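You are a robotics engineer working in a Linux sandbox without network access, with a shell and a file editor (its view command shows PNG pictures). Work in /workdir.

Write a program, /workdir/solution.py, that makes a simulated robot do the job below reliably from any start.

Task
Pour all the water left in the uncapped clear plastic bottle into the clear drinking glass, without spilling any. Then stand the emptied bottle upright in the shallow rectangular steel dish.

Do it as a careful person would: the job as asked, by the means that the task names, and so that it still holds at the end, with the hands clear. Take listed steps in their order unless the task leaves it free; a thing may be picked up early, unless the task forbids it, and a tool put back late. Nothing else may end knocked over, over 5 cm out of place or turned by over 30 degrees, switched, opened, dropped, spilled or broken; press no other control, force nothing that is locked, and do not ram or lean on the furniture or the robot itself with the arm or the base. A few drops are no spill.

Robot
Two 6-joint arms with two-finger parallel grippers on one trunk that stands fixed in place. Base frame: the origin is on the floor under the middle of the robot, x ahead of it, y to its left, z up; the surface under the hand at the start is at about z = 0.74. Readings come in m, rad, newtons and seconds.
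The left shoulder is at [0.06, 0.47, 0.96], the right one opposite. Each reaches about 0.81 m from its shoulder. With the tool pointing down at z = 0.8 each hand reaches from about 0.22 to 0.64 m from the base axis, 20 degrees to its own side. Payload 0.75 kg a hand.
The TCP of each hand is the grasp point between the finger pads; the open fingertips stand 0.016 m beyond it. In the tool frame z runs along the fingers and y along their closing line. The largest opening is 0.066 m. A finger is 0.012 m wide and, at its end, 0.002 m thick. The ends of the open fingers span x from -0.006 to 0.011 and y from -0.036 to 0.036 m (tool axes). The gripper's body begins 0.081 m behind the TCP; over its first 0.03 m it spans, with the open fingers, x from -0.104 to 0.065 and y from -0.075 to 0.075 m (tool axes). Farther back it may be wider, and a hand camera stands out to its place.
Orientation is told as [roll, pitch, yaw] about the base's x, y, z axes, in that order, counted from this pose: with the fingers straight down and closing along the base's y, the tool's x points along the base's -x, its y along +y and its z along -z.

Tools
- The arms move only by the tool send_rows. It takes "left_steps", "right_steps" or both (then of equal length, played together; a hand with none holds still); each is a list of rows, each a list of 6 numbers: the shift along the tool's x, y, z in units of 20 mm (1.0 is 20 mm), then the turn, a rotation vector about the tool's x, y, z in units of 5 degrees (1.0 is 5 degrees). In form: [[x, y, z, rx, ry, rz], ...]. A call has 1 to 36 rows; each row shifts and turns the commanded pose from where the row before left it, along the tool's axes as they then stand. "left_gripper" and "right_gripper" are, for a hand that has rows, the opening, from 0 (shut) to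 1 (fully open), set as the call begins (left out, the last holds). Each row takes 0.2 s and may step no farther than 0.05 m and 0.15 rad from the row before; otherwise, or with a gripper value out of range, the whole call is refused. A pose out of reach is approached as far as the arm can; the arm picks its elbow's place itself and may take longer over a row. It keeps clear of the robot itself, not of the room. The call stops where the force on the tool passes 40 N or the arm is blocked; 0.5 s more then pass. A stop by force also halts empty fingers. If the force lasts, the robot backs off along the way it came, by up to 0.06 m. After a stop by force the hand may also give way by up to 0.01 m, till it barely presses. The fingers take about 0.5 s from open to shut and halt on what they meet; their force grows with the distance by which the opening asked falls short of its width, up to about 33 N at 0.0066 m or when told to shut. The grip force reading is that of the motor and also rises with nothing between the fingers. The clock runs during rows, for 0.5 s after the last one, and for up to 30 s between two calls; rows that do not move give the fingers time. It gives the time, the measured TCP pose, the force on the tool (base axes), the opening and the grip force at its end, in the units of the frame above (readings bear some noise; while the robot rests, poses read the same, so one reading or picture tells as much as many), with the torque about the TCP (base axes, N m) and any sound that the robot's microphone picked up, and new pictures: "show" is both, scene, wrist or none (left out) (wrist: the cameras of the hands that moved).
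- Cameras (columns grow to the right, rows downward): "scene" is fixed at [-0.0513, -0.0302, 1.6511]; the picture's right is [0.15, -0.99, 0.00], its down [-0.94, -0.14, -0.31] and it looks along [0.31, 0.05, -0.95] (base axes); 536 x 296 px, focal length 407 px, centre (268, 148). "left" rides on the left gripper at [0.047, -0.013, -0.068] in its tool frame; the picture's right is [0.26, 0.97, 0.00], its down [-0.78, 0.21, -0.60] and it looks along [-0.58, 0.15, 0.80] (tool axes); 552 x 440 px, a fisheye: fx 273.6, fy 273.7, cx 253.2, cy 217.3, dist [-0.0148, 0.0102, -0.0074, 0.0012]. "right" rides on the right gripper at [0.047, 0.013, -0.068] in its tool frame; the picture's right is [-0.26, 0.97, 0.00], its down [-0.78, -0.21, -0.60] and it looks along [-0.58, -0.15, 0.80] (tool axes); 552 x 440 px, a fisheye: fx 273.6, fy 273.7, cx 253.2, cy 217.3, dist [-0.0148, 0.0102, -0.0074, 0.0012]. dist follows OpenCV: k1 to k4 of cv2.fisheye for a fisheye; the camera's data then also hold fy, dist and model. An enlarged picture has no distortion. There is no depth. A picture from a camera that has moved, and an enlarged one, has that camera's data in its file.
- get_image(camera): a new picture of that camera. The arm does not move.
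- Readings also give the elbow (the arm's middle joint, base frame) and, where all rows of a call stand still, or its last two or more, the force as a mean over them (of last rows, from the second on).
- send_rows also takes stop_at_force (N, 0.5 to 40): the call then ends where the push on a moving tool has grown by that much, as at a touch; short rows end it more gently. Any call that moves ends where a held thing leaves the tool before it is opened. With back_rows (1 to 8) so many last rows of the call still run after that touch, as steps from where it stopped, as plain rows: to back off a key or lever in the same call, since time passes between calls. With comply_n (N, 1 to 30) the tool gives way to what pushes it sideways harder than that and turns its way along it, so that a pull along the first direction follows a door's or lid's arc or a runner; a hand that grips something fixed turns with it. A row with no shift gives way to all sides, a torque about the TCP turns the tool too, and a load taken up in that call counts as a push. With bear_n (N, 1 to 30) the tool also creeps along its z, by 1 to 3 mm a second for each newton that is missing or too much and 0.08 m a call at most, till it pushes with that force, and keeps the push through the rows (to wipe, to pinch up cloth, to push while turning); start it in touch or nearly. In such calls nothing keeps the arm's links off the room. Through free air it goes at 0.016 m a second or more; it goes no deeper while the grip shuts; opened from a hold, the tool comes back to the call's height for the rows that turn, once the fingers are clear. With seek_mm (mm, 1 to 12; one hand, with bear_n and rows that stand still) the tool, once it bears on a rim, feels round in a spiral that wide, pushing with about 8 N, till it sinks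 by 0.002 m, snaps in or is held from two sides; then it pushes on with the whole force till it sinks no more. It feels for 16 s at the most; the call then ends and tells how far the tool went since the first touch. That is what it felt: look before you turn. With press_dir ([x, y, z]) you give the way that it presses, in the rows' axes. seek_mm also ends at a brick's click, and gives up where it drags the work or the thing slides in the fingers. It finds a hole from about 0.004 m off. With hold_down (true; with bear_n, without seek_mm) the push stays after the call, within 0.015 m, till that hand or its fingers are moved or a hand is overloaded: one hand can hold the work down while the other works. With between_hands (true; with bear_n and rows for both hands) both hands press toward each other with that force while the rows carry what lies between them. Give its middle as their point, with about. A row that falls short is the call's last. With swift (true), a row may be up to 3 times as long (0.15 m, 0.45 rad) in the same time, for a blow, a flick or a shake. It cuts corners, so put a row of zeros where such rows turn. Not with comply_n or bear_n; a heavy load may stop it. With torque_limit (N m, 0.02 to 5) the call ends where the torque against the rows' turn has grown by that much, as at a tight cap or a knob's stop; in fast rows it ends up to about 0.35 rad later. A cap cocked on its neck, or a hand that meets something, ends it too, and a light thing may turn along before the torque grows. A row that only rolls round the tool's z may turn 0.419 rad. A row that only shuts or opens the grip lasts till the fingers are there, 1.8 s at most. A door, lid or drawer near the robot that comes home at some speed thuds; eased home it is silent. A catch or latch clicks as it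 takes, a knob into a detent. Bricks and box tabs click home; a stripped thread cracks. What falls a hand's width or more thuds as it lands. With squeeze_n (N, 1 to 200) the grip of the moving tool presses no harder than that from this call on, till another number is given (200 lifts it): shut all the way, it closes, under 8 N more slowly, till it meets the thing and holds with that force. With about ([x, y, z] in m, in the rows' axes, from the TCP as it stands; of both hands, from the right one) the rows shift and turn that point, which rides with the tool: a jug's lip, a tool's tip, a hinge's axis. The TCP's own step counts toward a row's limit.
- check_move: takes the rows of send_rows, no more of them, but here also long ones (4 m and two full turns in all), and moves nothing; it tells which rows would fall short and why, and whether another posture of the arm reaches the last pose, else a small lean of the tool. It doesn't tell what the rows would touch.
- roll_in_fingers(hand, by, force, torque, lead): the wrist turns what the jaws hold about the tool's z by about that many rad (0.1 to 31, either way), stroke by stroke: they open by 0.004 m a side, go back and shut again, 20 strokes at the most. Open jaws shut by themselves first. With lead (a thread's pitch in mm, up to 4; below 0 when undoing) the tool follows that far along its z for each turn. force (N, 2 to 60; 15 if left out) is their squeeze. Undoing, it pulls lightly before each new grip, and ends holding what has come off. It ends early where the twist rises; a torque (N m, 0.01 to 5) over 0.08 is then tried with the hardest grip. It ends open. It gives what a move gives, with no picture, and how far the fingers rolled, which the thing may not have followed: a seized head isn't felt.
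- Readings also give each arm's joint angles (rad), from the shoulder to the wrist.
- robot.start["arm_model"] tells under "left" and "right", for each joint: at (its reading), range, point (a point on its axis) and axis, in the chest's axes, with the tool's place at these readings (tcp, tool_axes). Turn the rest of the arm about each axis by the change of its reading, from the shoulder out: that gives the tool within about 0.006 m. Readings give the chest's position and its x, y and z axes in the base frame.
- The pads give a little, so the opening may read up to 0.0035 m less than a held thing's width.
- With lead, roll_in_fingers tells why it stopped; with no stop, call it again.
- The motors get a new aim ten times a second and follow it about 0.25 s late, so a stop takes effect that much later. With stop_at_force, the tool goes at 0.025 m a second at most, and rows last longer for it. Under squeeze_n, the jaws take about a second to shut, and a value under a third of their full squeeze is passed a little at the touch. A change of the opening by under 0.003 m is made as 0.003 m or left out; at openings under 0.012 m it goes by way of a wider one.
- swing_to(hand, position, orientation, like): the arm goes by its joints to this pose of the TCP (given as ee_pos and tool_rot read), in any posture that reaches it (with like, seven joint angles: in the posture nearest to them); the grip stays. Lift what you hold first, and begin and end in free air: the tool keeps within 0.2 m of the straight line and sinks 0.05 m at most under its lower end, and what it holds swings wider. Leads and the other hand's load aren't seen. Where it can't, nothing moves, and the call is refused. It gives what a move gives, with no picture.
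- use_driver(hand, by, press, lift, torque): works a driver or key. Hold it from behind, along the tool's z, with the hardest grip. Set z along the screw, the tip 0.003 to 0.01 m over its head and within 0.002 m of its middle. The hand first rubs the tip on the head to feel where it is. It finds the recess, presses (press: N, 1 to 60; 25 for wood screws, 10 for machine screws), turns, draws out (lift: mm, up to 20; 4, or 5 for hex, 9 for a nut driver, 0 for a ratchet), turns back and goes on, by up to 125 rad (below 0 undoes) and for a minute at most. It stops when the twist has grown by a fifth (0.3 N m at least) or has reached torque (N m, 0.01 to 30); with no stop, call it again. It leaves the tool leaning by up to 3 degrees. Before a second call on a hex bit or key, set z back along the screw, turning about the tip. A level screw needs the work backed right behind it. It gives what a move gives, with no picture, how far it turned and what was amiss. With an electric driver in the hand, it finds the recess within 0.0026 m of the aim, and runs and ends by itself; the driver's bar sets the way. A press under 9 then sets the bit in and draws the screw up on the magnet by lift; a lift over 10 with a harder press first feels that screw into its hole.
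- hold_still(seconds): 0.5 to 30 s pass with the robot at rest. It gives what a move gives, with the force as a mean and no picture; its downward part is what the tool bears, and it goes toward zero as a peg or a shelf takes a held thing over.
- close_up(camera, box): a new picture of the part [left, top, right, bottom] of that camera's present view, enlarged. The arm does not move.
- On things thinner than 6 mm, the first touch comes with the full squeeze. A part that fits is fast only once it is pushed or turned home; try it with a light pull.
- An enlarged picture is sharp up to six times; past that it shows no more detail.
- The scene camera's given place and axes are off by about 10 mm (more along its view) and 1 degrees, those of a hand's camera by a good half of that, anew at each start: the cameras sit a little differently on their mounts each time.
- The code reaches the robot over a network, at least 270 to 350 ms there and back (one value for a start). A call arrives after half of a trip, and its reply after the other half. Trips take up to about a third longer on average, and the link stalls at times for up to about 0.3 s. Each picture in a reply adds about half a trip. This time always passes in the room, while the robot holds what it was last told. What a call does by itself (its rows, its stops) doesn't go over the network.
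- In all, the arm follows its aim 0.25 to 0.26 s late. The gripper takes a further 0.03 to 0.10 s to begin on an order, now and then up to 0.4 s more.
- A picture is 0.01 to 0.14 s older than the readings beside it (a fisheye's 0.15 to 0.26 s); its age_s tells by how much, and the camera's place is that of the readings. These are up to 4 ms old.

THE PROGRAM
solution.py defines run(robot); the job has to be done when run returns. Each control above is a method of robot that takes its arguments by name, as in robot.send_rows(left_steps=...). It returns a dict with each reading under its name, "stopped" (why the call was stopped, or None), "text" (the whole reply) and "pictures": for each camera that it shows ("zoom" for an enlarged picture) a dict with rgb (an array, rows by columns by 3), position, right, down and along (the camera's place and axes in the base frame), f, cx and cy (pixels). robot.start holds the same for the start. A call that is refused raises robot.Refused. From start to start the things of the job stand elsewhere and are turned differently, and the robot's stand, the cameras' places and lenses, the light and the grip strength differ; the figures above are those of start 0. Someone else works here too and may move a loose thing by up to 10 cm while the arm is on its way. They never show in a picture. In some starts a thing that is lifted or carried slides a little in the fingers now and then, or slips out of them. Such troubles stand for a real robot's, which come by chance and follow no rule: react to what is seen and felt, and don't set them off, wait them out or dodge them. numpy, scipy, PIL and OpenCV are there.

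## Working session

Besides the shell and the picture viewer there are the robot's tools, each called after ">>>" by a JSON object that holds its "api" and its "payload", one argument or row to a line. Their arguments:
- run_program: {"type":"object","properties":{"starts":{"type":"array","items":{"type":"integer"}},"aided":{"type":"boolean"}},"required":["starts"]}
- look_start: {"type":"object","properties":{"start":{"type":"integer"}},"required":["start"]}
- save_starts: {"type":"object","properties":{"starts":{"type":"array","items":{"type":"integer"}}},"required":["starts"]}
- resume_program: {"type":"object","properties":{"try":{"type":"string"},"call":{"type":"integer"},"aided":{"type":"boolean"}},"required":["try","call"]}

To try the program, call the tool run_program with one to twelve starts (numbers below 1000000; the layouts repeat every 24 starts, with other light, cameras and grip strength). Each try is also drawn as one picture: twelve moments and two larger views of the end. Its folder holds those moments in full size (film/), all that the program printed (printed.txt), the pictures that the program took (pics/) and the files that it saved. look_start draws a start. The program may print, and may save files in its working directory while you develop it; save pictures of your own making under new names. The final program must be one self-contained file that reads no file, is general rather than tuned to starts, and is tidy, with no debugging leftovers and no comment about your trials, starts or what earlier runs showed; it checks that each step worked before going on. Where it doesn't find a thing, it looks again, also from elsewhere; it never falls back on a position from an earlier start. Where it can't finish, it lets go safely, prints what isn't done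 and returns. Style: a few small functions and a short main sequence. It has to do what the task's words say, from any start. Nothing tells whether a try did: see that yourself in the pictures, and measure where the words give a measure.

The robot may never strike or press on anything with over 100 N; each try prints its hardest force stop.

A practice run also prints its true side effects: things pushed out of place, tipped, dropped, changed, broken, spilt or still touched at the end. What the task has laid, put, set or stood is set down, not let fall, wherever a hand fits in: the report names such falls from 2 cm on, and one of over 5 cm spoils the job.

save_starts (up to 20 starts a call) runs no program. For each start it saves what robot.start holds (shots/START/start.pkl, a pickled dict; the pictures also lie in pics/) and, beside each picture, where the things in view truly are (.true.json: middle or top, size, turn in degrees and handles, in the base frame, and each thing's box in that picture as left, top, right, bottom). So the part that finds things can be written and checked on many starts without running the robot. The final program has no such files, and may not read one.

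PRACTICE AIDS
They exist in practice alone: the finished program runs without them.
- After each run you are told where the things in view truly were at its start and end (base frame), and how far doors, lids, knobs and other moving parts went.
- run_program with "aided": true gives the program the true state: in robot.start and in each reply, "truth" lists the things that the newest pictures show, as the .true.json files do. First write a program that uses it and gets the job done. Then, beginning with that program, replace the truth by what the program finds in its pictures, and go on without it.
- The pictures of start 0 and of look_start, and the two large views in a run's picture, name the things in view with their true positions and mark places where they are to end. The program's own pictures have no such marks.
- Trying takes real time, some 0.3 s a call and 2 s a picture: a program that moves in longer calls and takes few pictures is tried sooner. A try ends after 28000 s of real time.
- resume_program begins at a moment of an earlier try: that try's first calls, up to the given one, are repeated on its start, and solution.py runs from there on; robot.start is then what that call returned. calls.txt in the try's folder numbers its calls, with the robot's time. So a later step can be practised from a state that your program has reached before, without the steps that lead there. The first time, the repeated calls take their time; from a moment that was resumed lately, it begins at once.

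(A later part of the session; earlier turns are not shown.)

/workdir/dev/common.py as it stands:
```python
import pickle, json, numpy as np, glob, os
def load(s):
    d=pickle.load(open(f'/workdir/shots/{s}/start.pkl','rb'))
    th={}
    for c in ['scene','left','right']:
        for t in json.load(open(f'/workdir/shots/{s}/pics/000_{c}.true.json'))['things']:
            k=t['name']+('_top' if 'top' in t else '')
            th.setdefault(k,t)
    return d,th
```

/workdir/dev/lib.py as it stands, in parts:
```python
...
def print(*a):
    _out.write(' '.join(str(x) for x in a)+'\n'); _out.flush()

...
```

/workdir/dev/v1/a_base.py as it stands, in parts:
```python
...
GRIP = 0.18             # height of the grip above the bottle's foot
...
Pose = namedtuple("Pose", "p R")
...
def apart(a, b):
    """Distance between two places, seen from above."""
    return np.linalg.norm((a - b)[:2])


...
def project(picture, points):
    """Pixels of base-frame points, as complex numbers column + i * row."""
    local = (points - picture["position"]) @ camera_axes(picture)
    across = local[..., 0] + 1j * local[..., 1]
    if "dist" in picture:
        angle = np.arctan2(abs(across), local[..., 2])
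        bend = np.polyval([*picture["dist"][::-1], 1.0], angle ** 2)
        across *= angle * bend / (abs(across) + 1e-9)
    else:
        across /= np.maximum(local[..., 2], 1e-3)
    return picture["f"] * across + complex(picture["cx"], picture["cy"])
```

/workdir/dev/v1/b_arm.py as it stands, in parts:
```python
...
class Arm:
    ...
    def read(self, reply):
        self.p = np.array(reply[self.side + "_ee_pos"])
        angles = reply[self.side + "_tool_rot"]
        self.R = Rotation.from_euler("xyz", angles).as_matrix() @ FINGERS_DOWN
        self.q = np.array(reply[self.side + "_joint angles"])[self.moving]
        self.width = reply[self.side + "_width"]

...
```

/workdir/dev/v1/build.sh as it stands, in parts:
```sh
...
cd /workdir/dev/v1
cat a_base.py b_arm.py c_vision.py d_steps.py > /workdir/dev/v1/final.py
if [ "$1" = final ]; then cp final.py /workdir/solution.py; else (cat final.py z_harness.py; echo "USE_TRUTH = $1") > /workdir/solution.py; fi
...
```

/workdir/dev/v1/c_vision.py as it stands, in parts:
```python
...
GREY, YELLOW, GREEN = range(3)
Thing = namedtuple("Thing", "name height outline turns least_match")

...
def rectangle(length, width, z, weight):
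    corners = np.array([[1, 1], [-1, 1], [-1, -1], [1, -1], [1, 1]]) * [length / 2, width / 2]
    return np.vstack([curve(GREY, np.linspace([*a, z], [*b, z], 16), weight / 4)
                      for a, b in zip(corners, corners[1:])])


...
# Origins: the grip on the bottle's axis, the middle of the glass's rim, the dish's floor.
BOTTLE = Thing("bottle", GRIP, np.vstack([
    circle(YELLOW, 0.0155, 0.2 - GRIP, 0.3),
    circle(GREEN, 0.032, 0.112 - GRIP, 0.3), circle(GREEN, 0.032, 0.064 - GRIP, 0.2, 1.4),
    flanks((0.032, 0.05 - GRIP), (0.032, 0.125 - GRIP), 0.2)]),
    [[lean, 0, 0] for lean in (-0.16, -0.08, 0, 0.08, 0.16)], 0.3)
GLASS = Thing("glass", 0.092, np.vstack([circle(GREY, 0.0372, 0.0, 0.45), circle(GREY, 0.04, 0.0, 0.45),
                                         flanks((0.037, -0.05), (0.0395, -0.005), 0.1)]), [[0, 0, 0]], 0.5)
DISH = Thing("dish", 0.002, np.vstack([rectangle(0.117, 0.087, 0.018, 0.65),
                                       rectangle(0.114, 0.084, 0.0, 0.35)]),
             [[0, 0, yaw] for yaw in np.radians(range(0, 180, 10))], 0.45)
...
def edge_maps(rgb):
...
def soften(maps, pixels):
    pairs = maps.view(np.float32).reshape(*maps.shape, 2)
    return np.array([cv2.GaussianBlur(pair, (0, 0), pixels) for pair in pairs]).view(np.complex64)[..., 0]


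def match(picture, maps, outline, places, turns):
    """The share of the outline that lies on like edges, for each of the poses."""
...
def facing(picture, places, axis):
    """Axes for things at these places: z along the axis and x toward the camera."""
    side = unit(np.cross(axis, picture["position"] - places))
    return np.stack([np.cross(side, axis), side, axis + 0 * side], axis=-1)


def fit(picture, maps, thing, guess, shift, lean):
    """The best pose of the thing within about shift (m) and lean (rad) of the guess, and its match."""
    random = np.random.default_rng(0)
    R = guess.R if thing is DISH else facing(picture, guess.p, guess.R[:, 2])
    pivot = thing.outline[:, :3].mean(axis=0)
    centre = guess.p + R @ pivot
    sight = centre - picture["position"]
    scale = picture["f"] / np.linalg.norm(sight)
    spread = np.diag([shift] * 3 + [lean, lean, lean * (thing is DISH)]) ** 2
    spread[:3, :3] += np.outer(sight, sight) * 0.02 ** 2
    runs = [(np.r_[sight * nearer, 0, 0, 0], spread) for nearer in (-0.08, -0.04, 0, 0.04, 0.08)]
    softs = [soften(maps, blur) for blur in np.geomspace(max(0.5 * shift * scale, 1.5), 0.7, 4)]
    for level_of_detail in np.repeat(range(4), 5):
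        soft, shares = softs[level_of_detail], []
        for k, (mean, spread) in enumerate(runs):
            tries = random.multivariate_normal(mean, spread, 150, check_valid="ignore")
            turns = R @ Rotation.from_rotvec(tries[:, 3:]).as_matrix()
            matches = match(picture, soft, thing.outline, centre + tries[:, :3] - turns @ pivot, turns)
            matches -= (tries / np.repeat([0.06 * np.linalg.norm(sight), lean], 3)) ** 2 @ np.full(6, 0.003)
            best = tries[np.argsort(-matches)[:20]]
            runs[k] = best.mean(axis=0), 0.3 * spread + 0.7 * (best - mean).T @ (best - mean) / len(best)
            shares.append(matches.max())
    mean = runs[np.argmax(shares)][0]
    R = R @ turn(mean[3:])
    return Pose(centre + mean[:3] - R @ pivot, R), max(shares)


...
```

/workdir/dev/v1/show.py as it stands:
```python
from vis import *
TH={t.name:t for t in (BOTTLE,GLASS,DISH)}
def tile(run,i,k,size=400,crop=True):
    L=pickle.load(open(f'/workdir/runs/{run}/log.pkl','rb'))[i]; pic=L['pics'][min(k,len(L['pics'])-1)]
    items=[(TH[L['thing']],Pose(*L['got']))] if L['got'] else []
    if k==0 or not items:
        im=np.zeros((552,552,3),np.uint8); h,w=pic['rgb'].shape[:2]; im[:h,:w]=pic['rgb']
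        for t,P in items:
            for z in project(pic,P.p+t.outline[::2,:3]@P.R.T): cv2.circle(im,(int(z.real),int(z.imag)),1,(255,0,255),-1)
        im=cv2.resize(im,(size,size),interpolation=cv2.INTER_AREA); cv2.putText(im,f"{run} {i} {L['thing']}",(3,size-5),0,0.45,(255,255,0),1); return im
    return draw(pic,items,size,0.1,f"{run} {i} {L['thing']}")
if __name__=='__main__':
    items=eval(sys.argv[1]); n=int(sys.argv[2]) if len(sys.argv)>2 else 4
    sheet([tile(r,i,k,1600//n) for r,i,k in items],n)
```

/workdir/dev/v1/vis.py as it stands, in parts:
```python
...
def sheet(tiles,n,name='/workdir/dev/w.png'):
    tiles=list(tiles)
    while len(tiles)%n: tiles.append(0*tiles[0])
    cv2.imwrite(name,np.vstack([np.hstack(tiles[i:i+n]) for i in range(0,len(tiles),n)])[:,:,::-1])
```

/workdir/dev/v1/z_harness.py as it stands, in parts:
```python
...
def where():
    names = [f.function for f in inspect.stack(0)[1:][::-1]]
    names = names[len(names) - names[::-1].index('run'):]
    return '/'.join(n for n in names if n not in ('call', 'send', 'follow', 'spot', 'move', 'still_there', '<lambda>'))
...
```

View /workdir/dev/w.png

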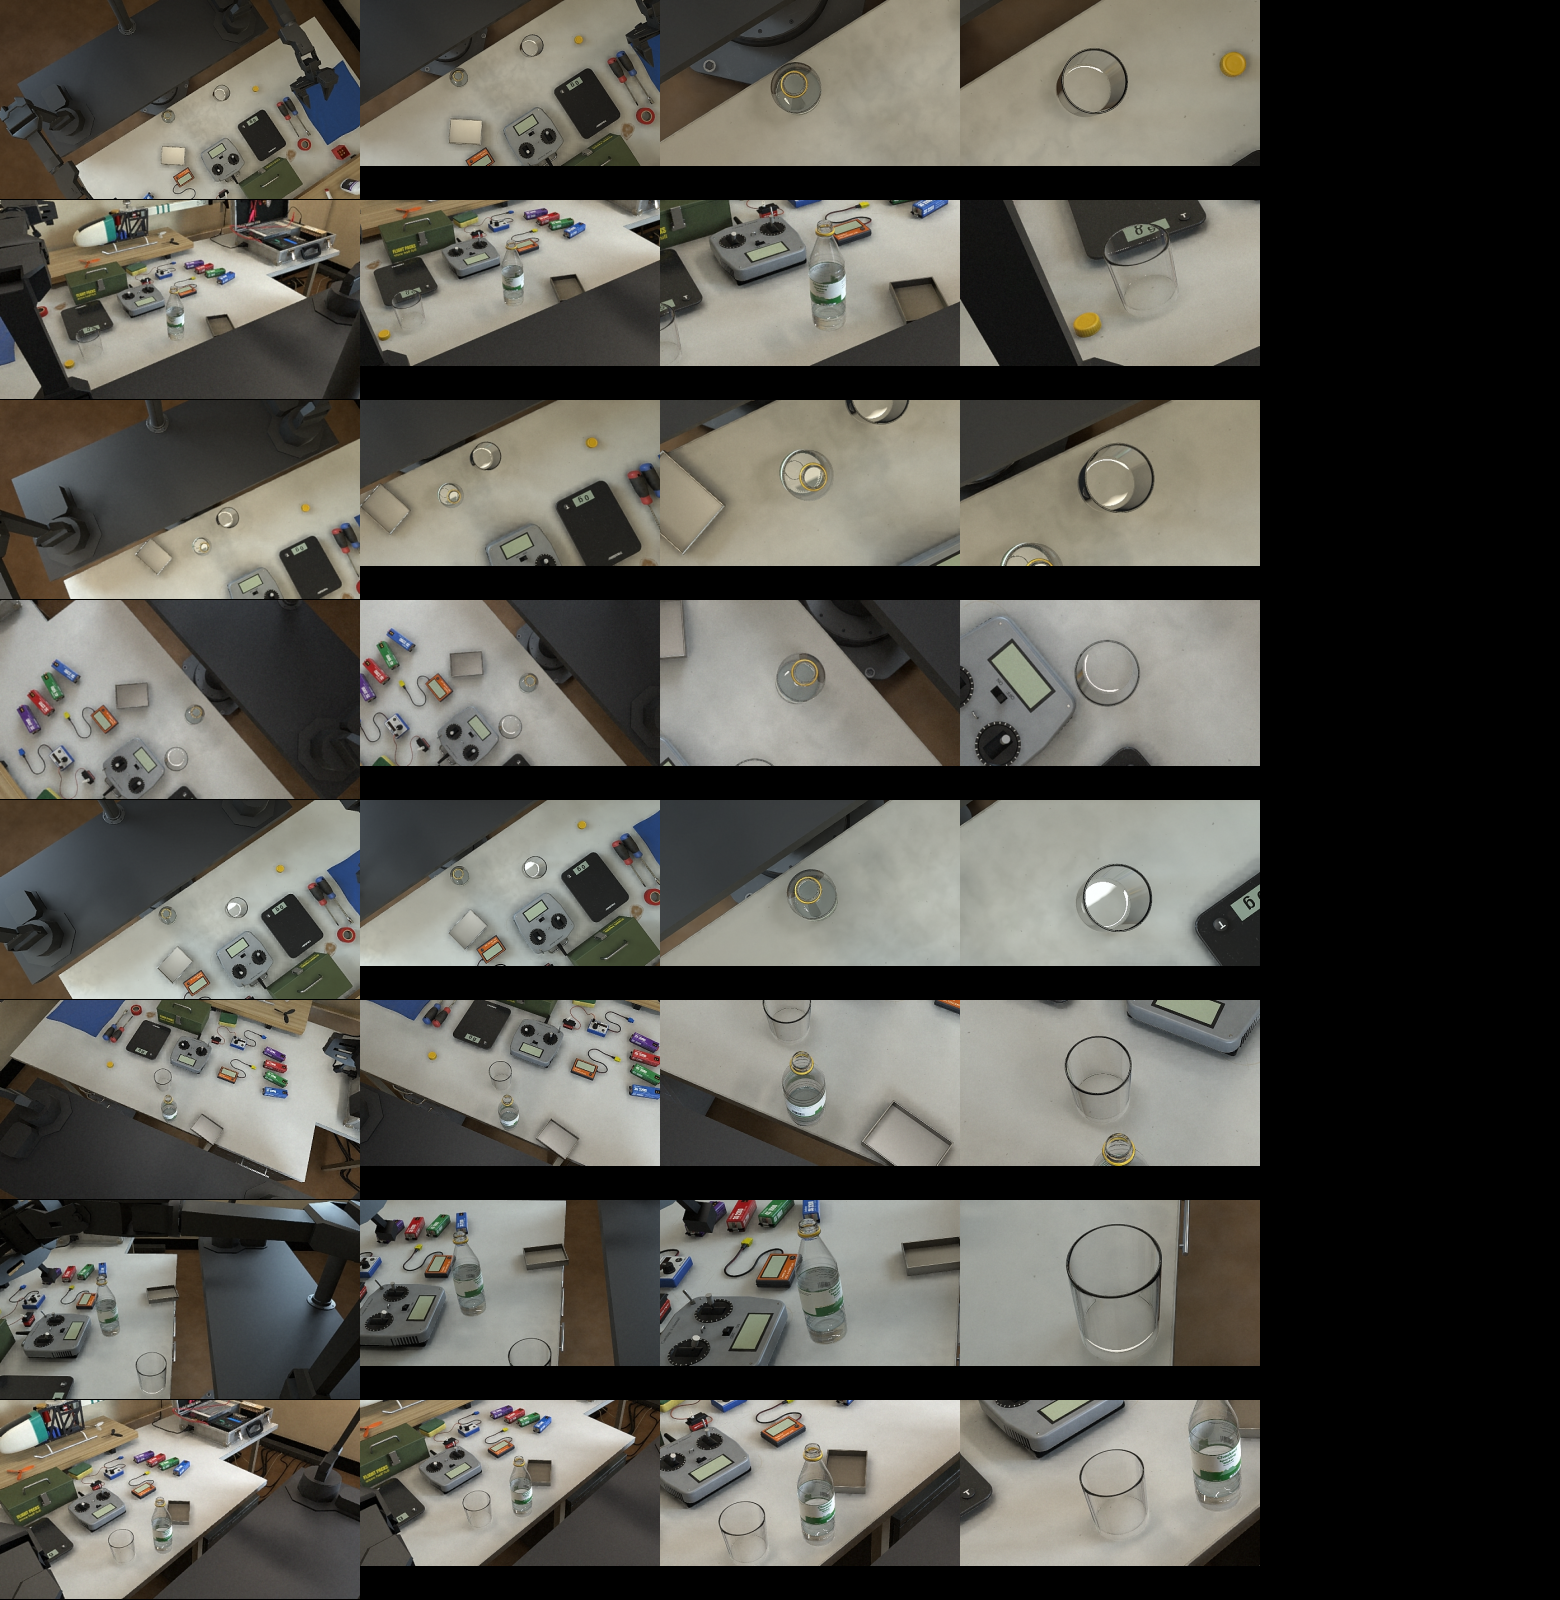

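```bash
cd /workdir/dev/v1; python show.py "[('009_start0',5,1),('009_start0',28,1),('009_start1',35,1),('009_start12',30,1),('009_start13',29,1),('009_start3',39,1)]" 3
```

```text
(no output)
```

View /workdir/dev/w.png

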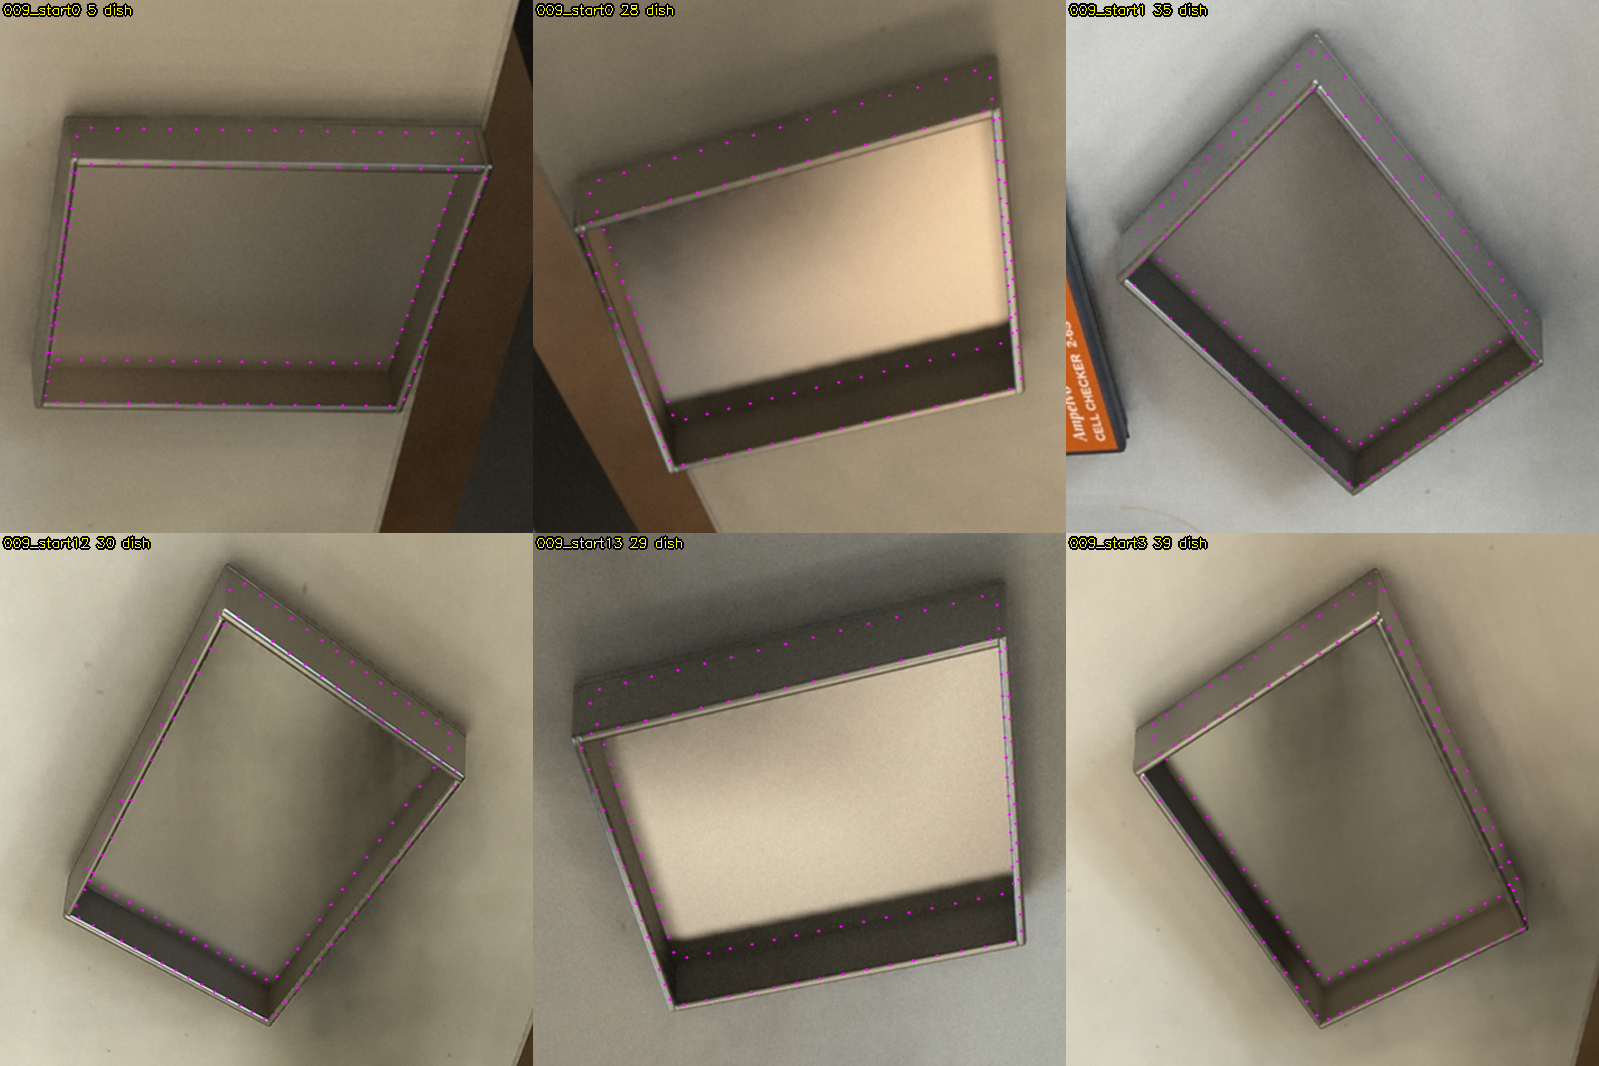

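```bash
cd /workdir/dev/v1; cat > t7.py <<'E'
from vis import *
import glob
TH={t.name:t for t in (BOTTLE,GLASS,DISH)}
def parts(pic,maps,t,P):
    o=t.outline; idx=np.r_[0,np.where(np.abs(np.diff(o[:,7]))+np.abs(np.diff(o[:,6]))>1e-9)[0]+1,len(o)]
    return np.array([match(pic,maps,o[a:b],P.p[None],P.R[None])[0] for a,b in zip(idx,idx[1:])])
for r in ('009_start0','009_start3','009_start13'):
    L=pickle.load(open(f'/workdir/runs/{r}/log.pkl','rb'))
    for i,l in enumerate(L):
        if not l['got'] or l['reach']==0: continue
        pic=l['pics'][-1]; t=TH[l['thing']]; P=Pose(*l['got']); m=soften(edge_maps(pic['rgb']),0.7)
        print(r,i,l['where'][-25:],t.name,round(pic['f']),f"{match(pic,m,t.outline,P.p[None],P.R[None])[0]:.2f}",parts(pic,m,t,P).round(2))
E
python t7.py
```

```text
009_start0 5 survey dish 1306 0.77 [0.91 0.5 ]
009_start0 7 survey glass 1090 0.92 [0.94 0.73]
009_start0 8 survey bottle 1231 0.62 [0.6  0.6  0.62 0.67]
009_start0 11 pour/pick_up/close_in bottle 490 0.72 [0.83 0.69 0.67 0.67]
009_start0 12 pour/pick_up/close_in bottle 420 0.50 [0.48 0.66 0.21 0.55]
009_start0 13 pour/bring_over/find glass 1469 0.90 [0.9  0.88]
009_start0 19 pour/tip_out/measure bottle 1121 0.52 [0.58 0.21 0.74 0.67]
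009_start0 21 pour/tip_out/measure bottle 1065 0.52 [0.97 0.03 0.65 0.44]
009_start0 23 pour/tip_out/measure bottle 1050 0.60 [0.92 0.27 0.61 0.62]
009_start0 25 pour/tip_out/measure bottle 1034 0.65 [0.95 0.44 0.6  0.59]
009_start0 28 d_in_dish/bring_over/find dish 1011 0.71 [0.92 0.33]
009_start0 30 n_dish/lower_into/measure bottle 991 0.42 [0.   0.43 0.73 0.73]
009_start0 32 n_dish/lower_into/measure bottle 1012 0.49 [0.61 0.09 0.82 0.57]
009_start0 34 n_dish/lower_into/measure bottle 1041 0.49 [0.49 0.24 0.8  0.54]
009_start3 1 survey glass 1277 0.86 [0.86 0.81]
009_start3 4 survey dish 1403 0.77 [0.89 0.53]
009_start3 11 survey bottle 608 0.47 [0.73 0.25 0.3  0.57]
009_start3 12 pour/pick_up/find bottle 1044 0.69 [0.79 0.56 0.79 0.65]
009_start3 14 pour/pick_up/close_in bottle 495 0.57 [0.41 0.56 0.84 0.57]
009_start3 15 pour/pick_up/close_in bottle 453 0.52 [0.59 0.59 0.27 0.56]
009_start3 16 pour/pick_up/find bottle 1019 0.69 [0.8  0.58 0.77 0.63]
009_start3 18 pour/pick_up/close_in bottle 497 0.57 [0.38 0.6  0.83 0.56]
009_start3 19 pour/pick_up/close_in bottle 455 0.53 [0.67 0.56 0.22 0.6 ]
009_start3 20 pour/pick_up/find bottle 1049 0.68 [0.79 0.57 0.76 0.59]
009_start3 22 pour/pick_up/close_in bottle 502 0.56 [0.43 0.55 0.82 0.53]
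009_start3 23 pour/pick_up/close_in bottle 442 0.52 [0.52 0.59 0.28 0.63]
009_start3 24 pour/bring_over/find glass 1666 0.83 [0.82 0.92]
009_start3 26 pour/tip_out/measure bottle 1222 0.64 [0.88 0.3  0.62 0.78]
009_start3 28 pour/tip_out/measure bottle 1299 0.62 [0.89 0.29 0.64 0.7 ]
009_start3 30 pour/tip_out/measure bottle 1291 0.64 [0.72 0.44 0.75 0.73]
009_start3 32 pour/tip_out/measure bottle 1254 0.66 [0.78 0.41 0.82 0.69]
009_start3 34 pour/tip_out/measure bottle 1209 0.69 [0.75 0.55 0.86 0.65]
009_start3 36 pour/tip_out/measure bottle 1210 0.79 [0.94 0.68 0.82 0.68]
009_start3 38 pour/tip_out/measure bottle 1148 0.72 [0.7  0.76 0.81 0.57]
009_start3 39 d_in_dish/bring_over/find dish 930 0.77 [0.88 0.58]
009_start3 41 n_dish/lower_into/measure bottle 1071 0.42 [0.   0.59 0.53 0.66]
009_start3 43 n_dish/lower_into/measure bottle 1005 0.60 [0.85 0.46 0.67 0.34]
009_start3 44 stand_in_dish/lower_into bottle 1000 0.60 [0.88 0.36 0.67 0.44]
009_start13 1 survey glass 960 0.91 [0.93 0.78]
009_start13 2 survey dish 1935 0.59 [0.72 0.33]
009_start13 4 survey dish 1051 0.83 [0.94 0.65]
009_start13 5 survey bottle 932 0.56 [0.75 0.25 0.65 0.62]
009_start13 6 pour/pick_up/find bottle 960 0.62 [0.81 0.47 0.6  0.6 ]
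009_start13 8 pour/pick_up/close_in bottle 502 0.62 [0.58 0.53 0.85 0.57]
009_start13 9 pour/pick_up/close_in bottle 417 0.46 [0.35 0.56 0.34 0.58]
009_start13 10 pour/bring_over/find glass 1415 0.86 [0.86 0.88]
009_start13 12 pour/tip_out/measure bottle 920 0.67 [0.85 0.56 0.74 0.48]
009_start13 14 pour/tip_out/measure bottle 858 0.67 [0.79 0.53 0.7  0.67]
009_start13 16 pour/tip_out/measure bottle 893 0.68 [0.89 0.36 0.74 0.77]
009_start13 18 pour/tip_out/measure bottle 865 0.76 [0.99 0.52 0.83 0.68]
009_start13 20 pour/tip_out/measure bottle 814 0.73 [0.89 0.65 0.71 0.65]
009_start13 22 pour/tip_out/measure bottle 804 0.63 [0.59 0.71 0.66 0.52]
009_start13 24 pour/tip_out/measure bottle 844 0.50 [0.61 0.59 0.28 0.41]
009_start13 25 tand_in_dish/pick_up/find bottle 1043 0.56 [0.68 0.29 0.71 0.62]
009_start13 27 _in_dish/pick_up/close_in bottle 484 0.66 [0.68 0.62 0.76 0.59]
009_start13 28 _in_dish/pick_up/close_in bottle 440 0.49 [0.5  0.67 0.09 0.6 ]
009_start13 29 d_in_dish/bring_over/find dish 1009 0.75 [0.96 0.35]
009_start13 31 n_dish/lower_into/measure bottle 948 0.39 [0.   0.31 0.78 0.69]
009_start13 33 n_dish/lower_into/measure bottle 928 0.49 [0.53 0.23 0.67 0.62]
009_start13 34 stand_in_dish/lower_into bottle 971 0.52 [0.68 0.22 0.71 0.57]
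009_start13 35 stand_in_dish bottle 966 0.57 [0.68 0.31 0.72 0.67]
```

```bash
cd /workdir/dev/v1; cat > t8.py <<'E'
from vis import *
import glob
def model(L,W,r,bottom):
    parts=[rectangle(L+2*r,W+2*r,0.017,0.4),rectangle(L-2*r,W-2*r,0.017,0.4)] if r else [rectangle(L,W,0.017,0.8)]
    if bottom: parts.append(rectangle(0.12,0.09,-0.002,bottom))
    return DISH._replace(outline=np.vstack(parts))
data=[]
for r in sorted(glob.glob('/workdir/runs/009*')):
    for i,l in enumerate(pickle.load(open(r+'/log.pkl','rb'))):
        if l['thing']=='dish' and l['got'] and l['reach']: data.append((l['pics'][-1],edge_maps(l['pics'][-1]['rgb']),Pose(*l['got']),apart(l['got'][0],l['true'][0])<0.06))
print([d[3] for d in data])
D0=DISH
for args in [(0.118,0.088,0,0),(0.118,0.088,0.0007,0),(0.118,0.088,0.001,0),(0.118,0.088,0.0013,0),(0.118,0.087,0.001,0),(0.118,0.089,0.001,0),(0.118,0.088,0.001,0.15)]:
    DISH=D0; DISH=model(*args)
    res=[fit(p,m,DISH,P,0.002,0.04) for p,m,P,ok in data]
    sc=np.array([s for _,s in res]); ok=np.array([d[3] for d in data])
    rng=np.array([np.linalg.norm(Q.p-p['position'])-np.linalg.norm(P.p-p['position']) for (Q,_),(p,m,P,_) in zip(res,data)])*1000
    print(args,f'{sc[ok].mean():.3f} min {sc[ok].min():.2f} false',sc[~ok].round(2),'range',rng[ok].round())
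E
python t8.py
```

```text
[np.True_, np.True_, np.True_, np.True_, np.True_, np.True_, np.False_, np.True_, np.True_, np.False_, np.True_, np.True_, np.True_, np.True_]
(0.118, 0.088, 0, 0) 0.196 min 0.07 false [0.42 0.28] range [ -4.  36. -11.  -5.   3.  -3.  55.  10.  46. -34.   5.   4.]
(0.118, 0.088, 0.0007, 0) 0.170 min 0.05 false [0.37 0.25] range [  3.  36.  16.   1.  -1.  -2.  71.  59.  30. -29.  -5.   4.]
(0.118, 0.088, 0.001, 0) 0.169 min 0.05 false [0.36 0.26] range [ 23.  25.   7.   7.   3. -13.  60.  45.  50.  31.  -6.   9.]
(0.118, 0.088, 0.0013, 0) 0.161 min 0.05 false [0.34 0.24] range [ 10.  41. -15.  -5.  -6.  -5.  72.  33.  23.  15.  10.  -6.]
(0.118, 0.087, 0.001, 0) 0.176 min 0.05 false [0.36 0.26] range [ 16.  20.  -4.   1.  -8. -16.  84.  45.  21.  31.   1.   4.]
(0.118, 0.089, 0.001, 0) 0.176 min 0.06 false [0.36 0.26] range [ 15.  30.  30. -26.   4.  -9.  65.  42.  35.  64.  -0.   0.]
(0.118, 0.088, 0.001, 0.15) 0.139 min 0.04 false [0.33 0.24] range [ 23.  40.   8. -10.  -3. -16.  57.  39.  26.  19. -51. -10.]
```

```bash
cd /workdir/dev/v1; python - <<'E'
import re
s=open('c_vision.py').read()
s=s.replace('Thing = namedtuple("Thing", "name height outline turns least_match")','Thing = namedtuple("Thing", "name height round outline turns least_match")')
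s=s.replace('Thing("bottle", GRIP, np','Thing("bottle", GRIP, True, np').replace('Thing("glass", 0.092, np','Thing("glass", 0.092, True, np').replace('Thing("dish", 0.002, np','Thing("dish", 0.002, False, np')
s=s.replace('R = guess.R if thing is DISH else facing(picture, guess.p, guess.R[:, 2])','R = facing(picture, guess.p, guess.R[:, 2]) if thing.round else guess.R')
s=s.replace('lean * (thing is DISH)','lean * (not thing.round)')
open('c_vision.py','w').write(s)
E
python t8.py
```

```text
[np.True_, np.True_, np.True_, np.True_, np.True_, np.True_, np.False_, np.True_, np.True_, np.False_, np.True_, np.True_, np.True_, np.True_]
(0.118, 0.088, 0, 0) 0.929 min 0.89 false [0.73 0.91] range [-0.  3. 24. 13. 15. -0.  9.  4.  5. 11. -2. 18.]
(0.118, 0.088, 0.0007, 0) 0.864 min 0.80 false [0.7  0.86] range [ 4.  5. 15.  5. 13.  3. 10.  9.  5.  3. -4.  8.]
(0.118, 0.088, 0.001, 0) 0.857 min 0.82 false [0.67 0.86] range [  4.   4.  11.   4.  10.   2.   9.   4.   5.   2. -13.   9.]
(0.118, 0.088, 0.0013, 0) 0.819 min 0.77 false [0.63 0.83] range [ 1.  7.  9.  1. 77. -2.  6.  4.  8.  2. -7. 12.]
(0.118, 0.087, 0.001, 0) 0.857 min 0.82 false [0.68 0.86] range [  3.   4.   8.  -0.  72.  -3.   7.   3.   5.   2. -11.   4.]
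(0.118, 0.089, 0.001, 0) 0.856 min 0.82 false [0.67 0.85] range [ 5.  4. 12.  8. 15.  7.  9.  4.  4.  3. -6. 12.]
(0.118, 0.088, 0.001, 0.15) 0.787 min 0.76 false [0.62 0.49] range [ -3.   4.   8.   1.  12.   1.   8.   4.  -5.   3. -10.   8.]
```

```bash
cd /workdir/dev/v1; cat > t9.py <<'E'
from vis import *
tiles=[]
for r,i in (('009_start0',28),('009_start1',35),('009_start12',30),('009_start3',39)):
    l=pickle.load(open(f'/workdir/runs/{r}/log.pkl','rb'))[i]; pic=l['pics'][-1]; P=Pose(*l['got'])
    m=np.abs(edge_maps(pic['rgb'])[0])
    for c in ([0.0585,0.0435,0.018],[-0.0585,-0.0435,0.018]):
        z=project(pic,(P.p+P.R@c)[None])[0]; k=5
        M=np.array([[k,0,200-k*z.real],[0,k,200-k*z.imag]])
        tiles.append(cv2.warpAffine(np.ascontiguousarray(pic['rgb']),M,(400,400),flags=cv2.INTER_CUBIC))
        tiles.append(cv2.warpAffine(np.dstack([(m*255).astype(np.uint8)]*3),M,(400,400),flags=cv2.INTER_CUBIC))
    print(pic['f']/np.linalg.norm(P.p-pic['position'])/1000*5,'px/mm')
sheet(tiles,4)
E
python t9.py
```

```text
10.175703825020427 px/mm
8.808900936538087 px/mm
8.937558403249167 px/mm
9.273577114312472 px/mm
```

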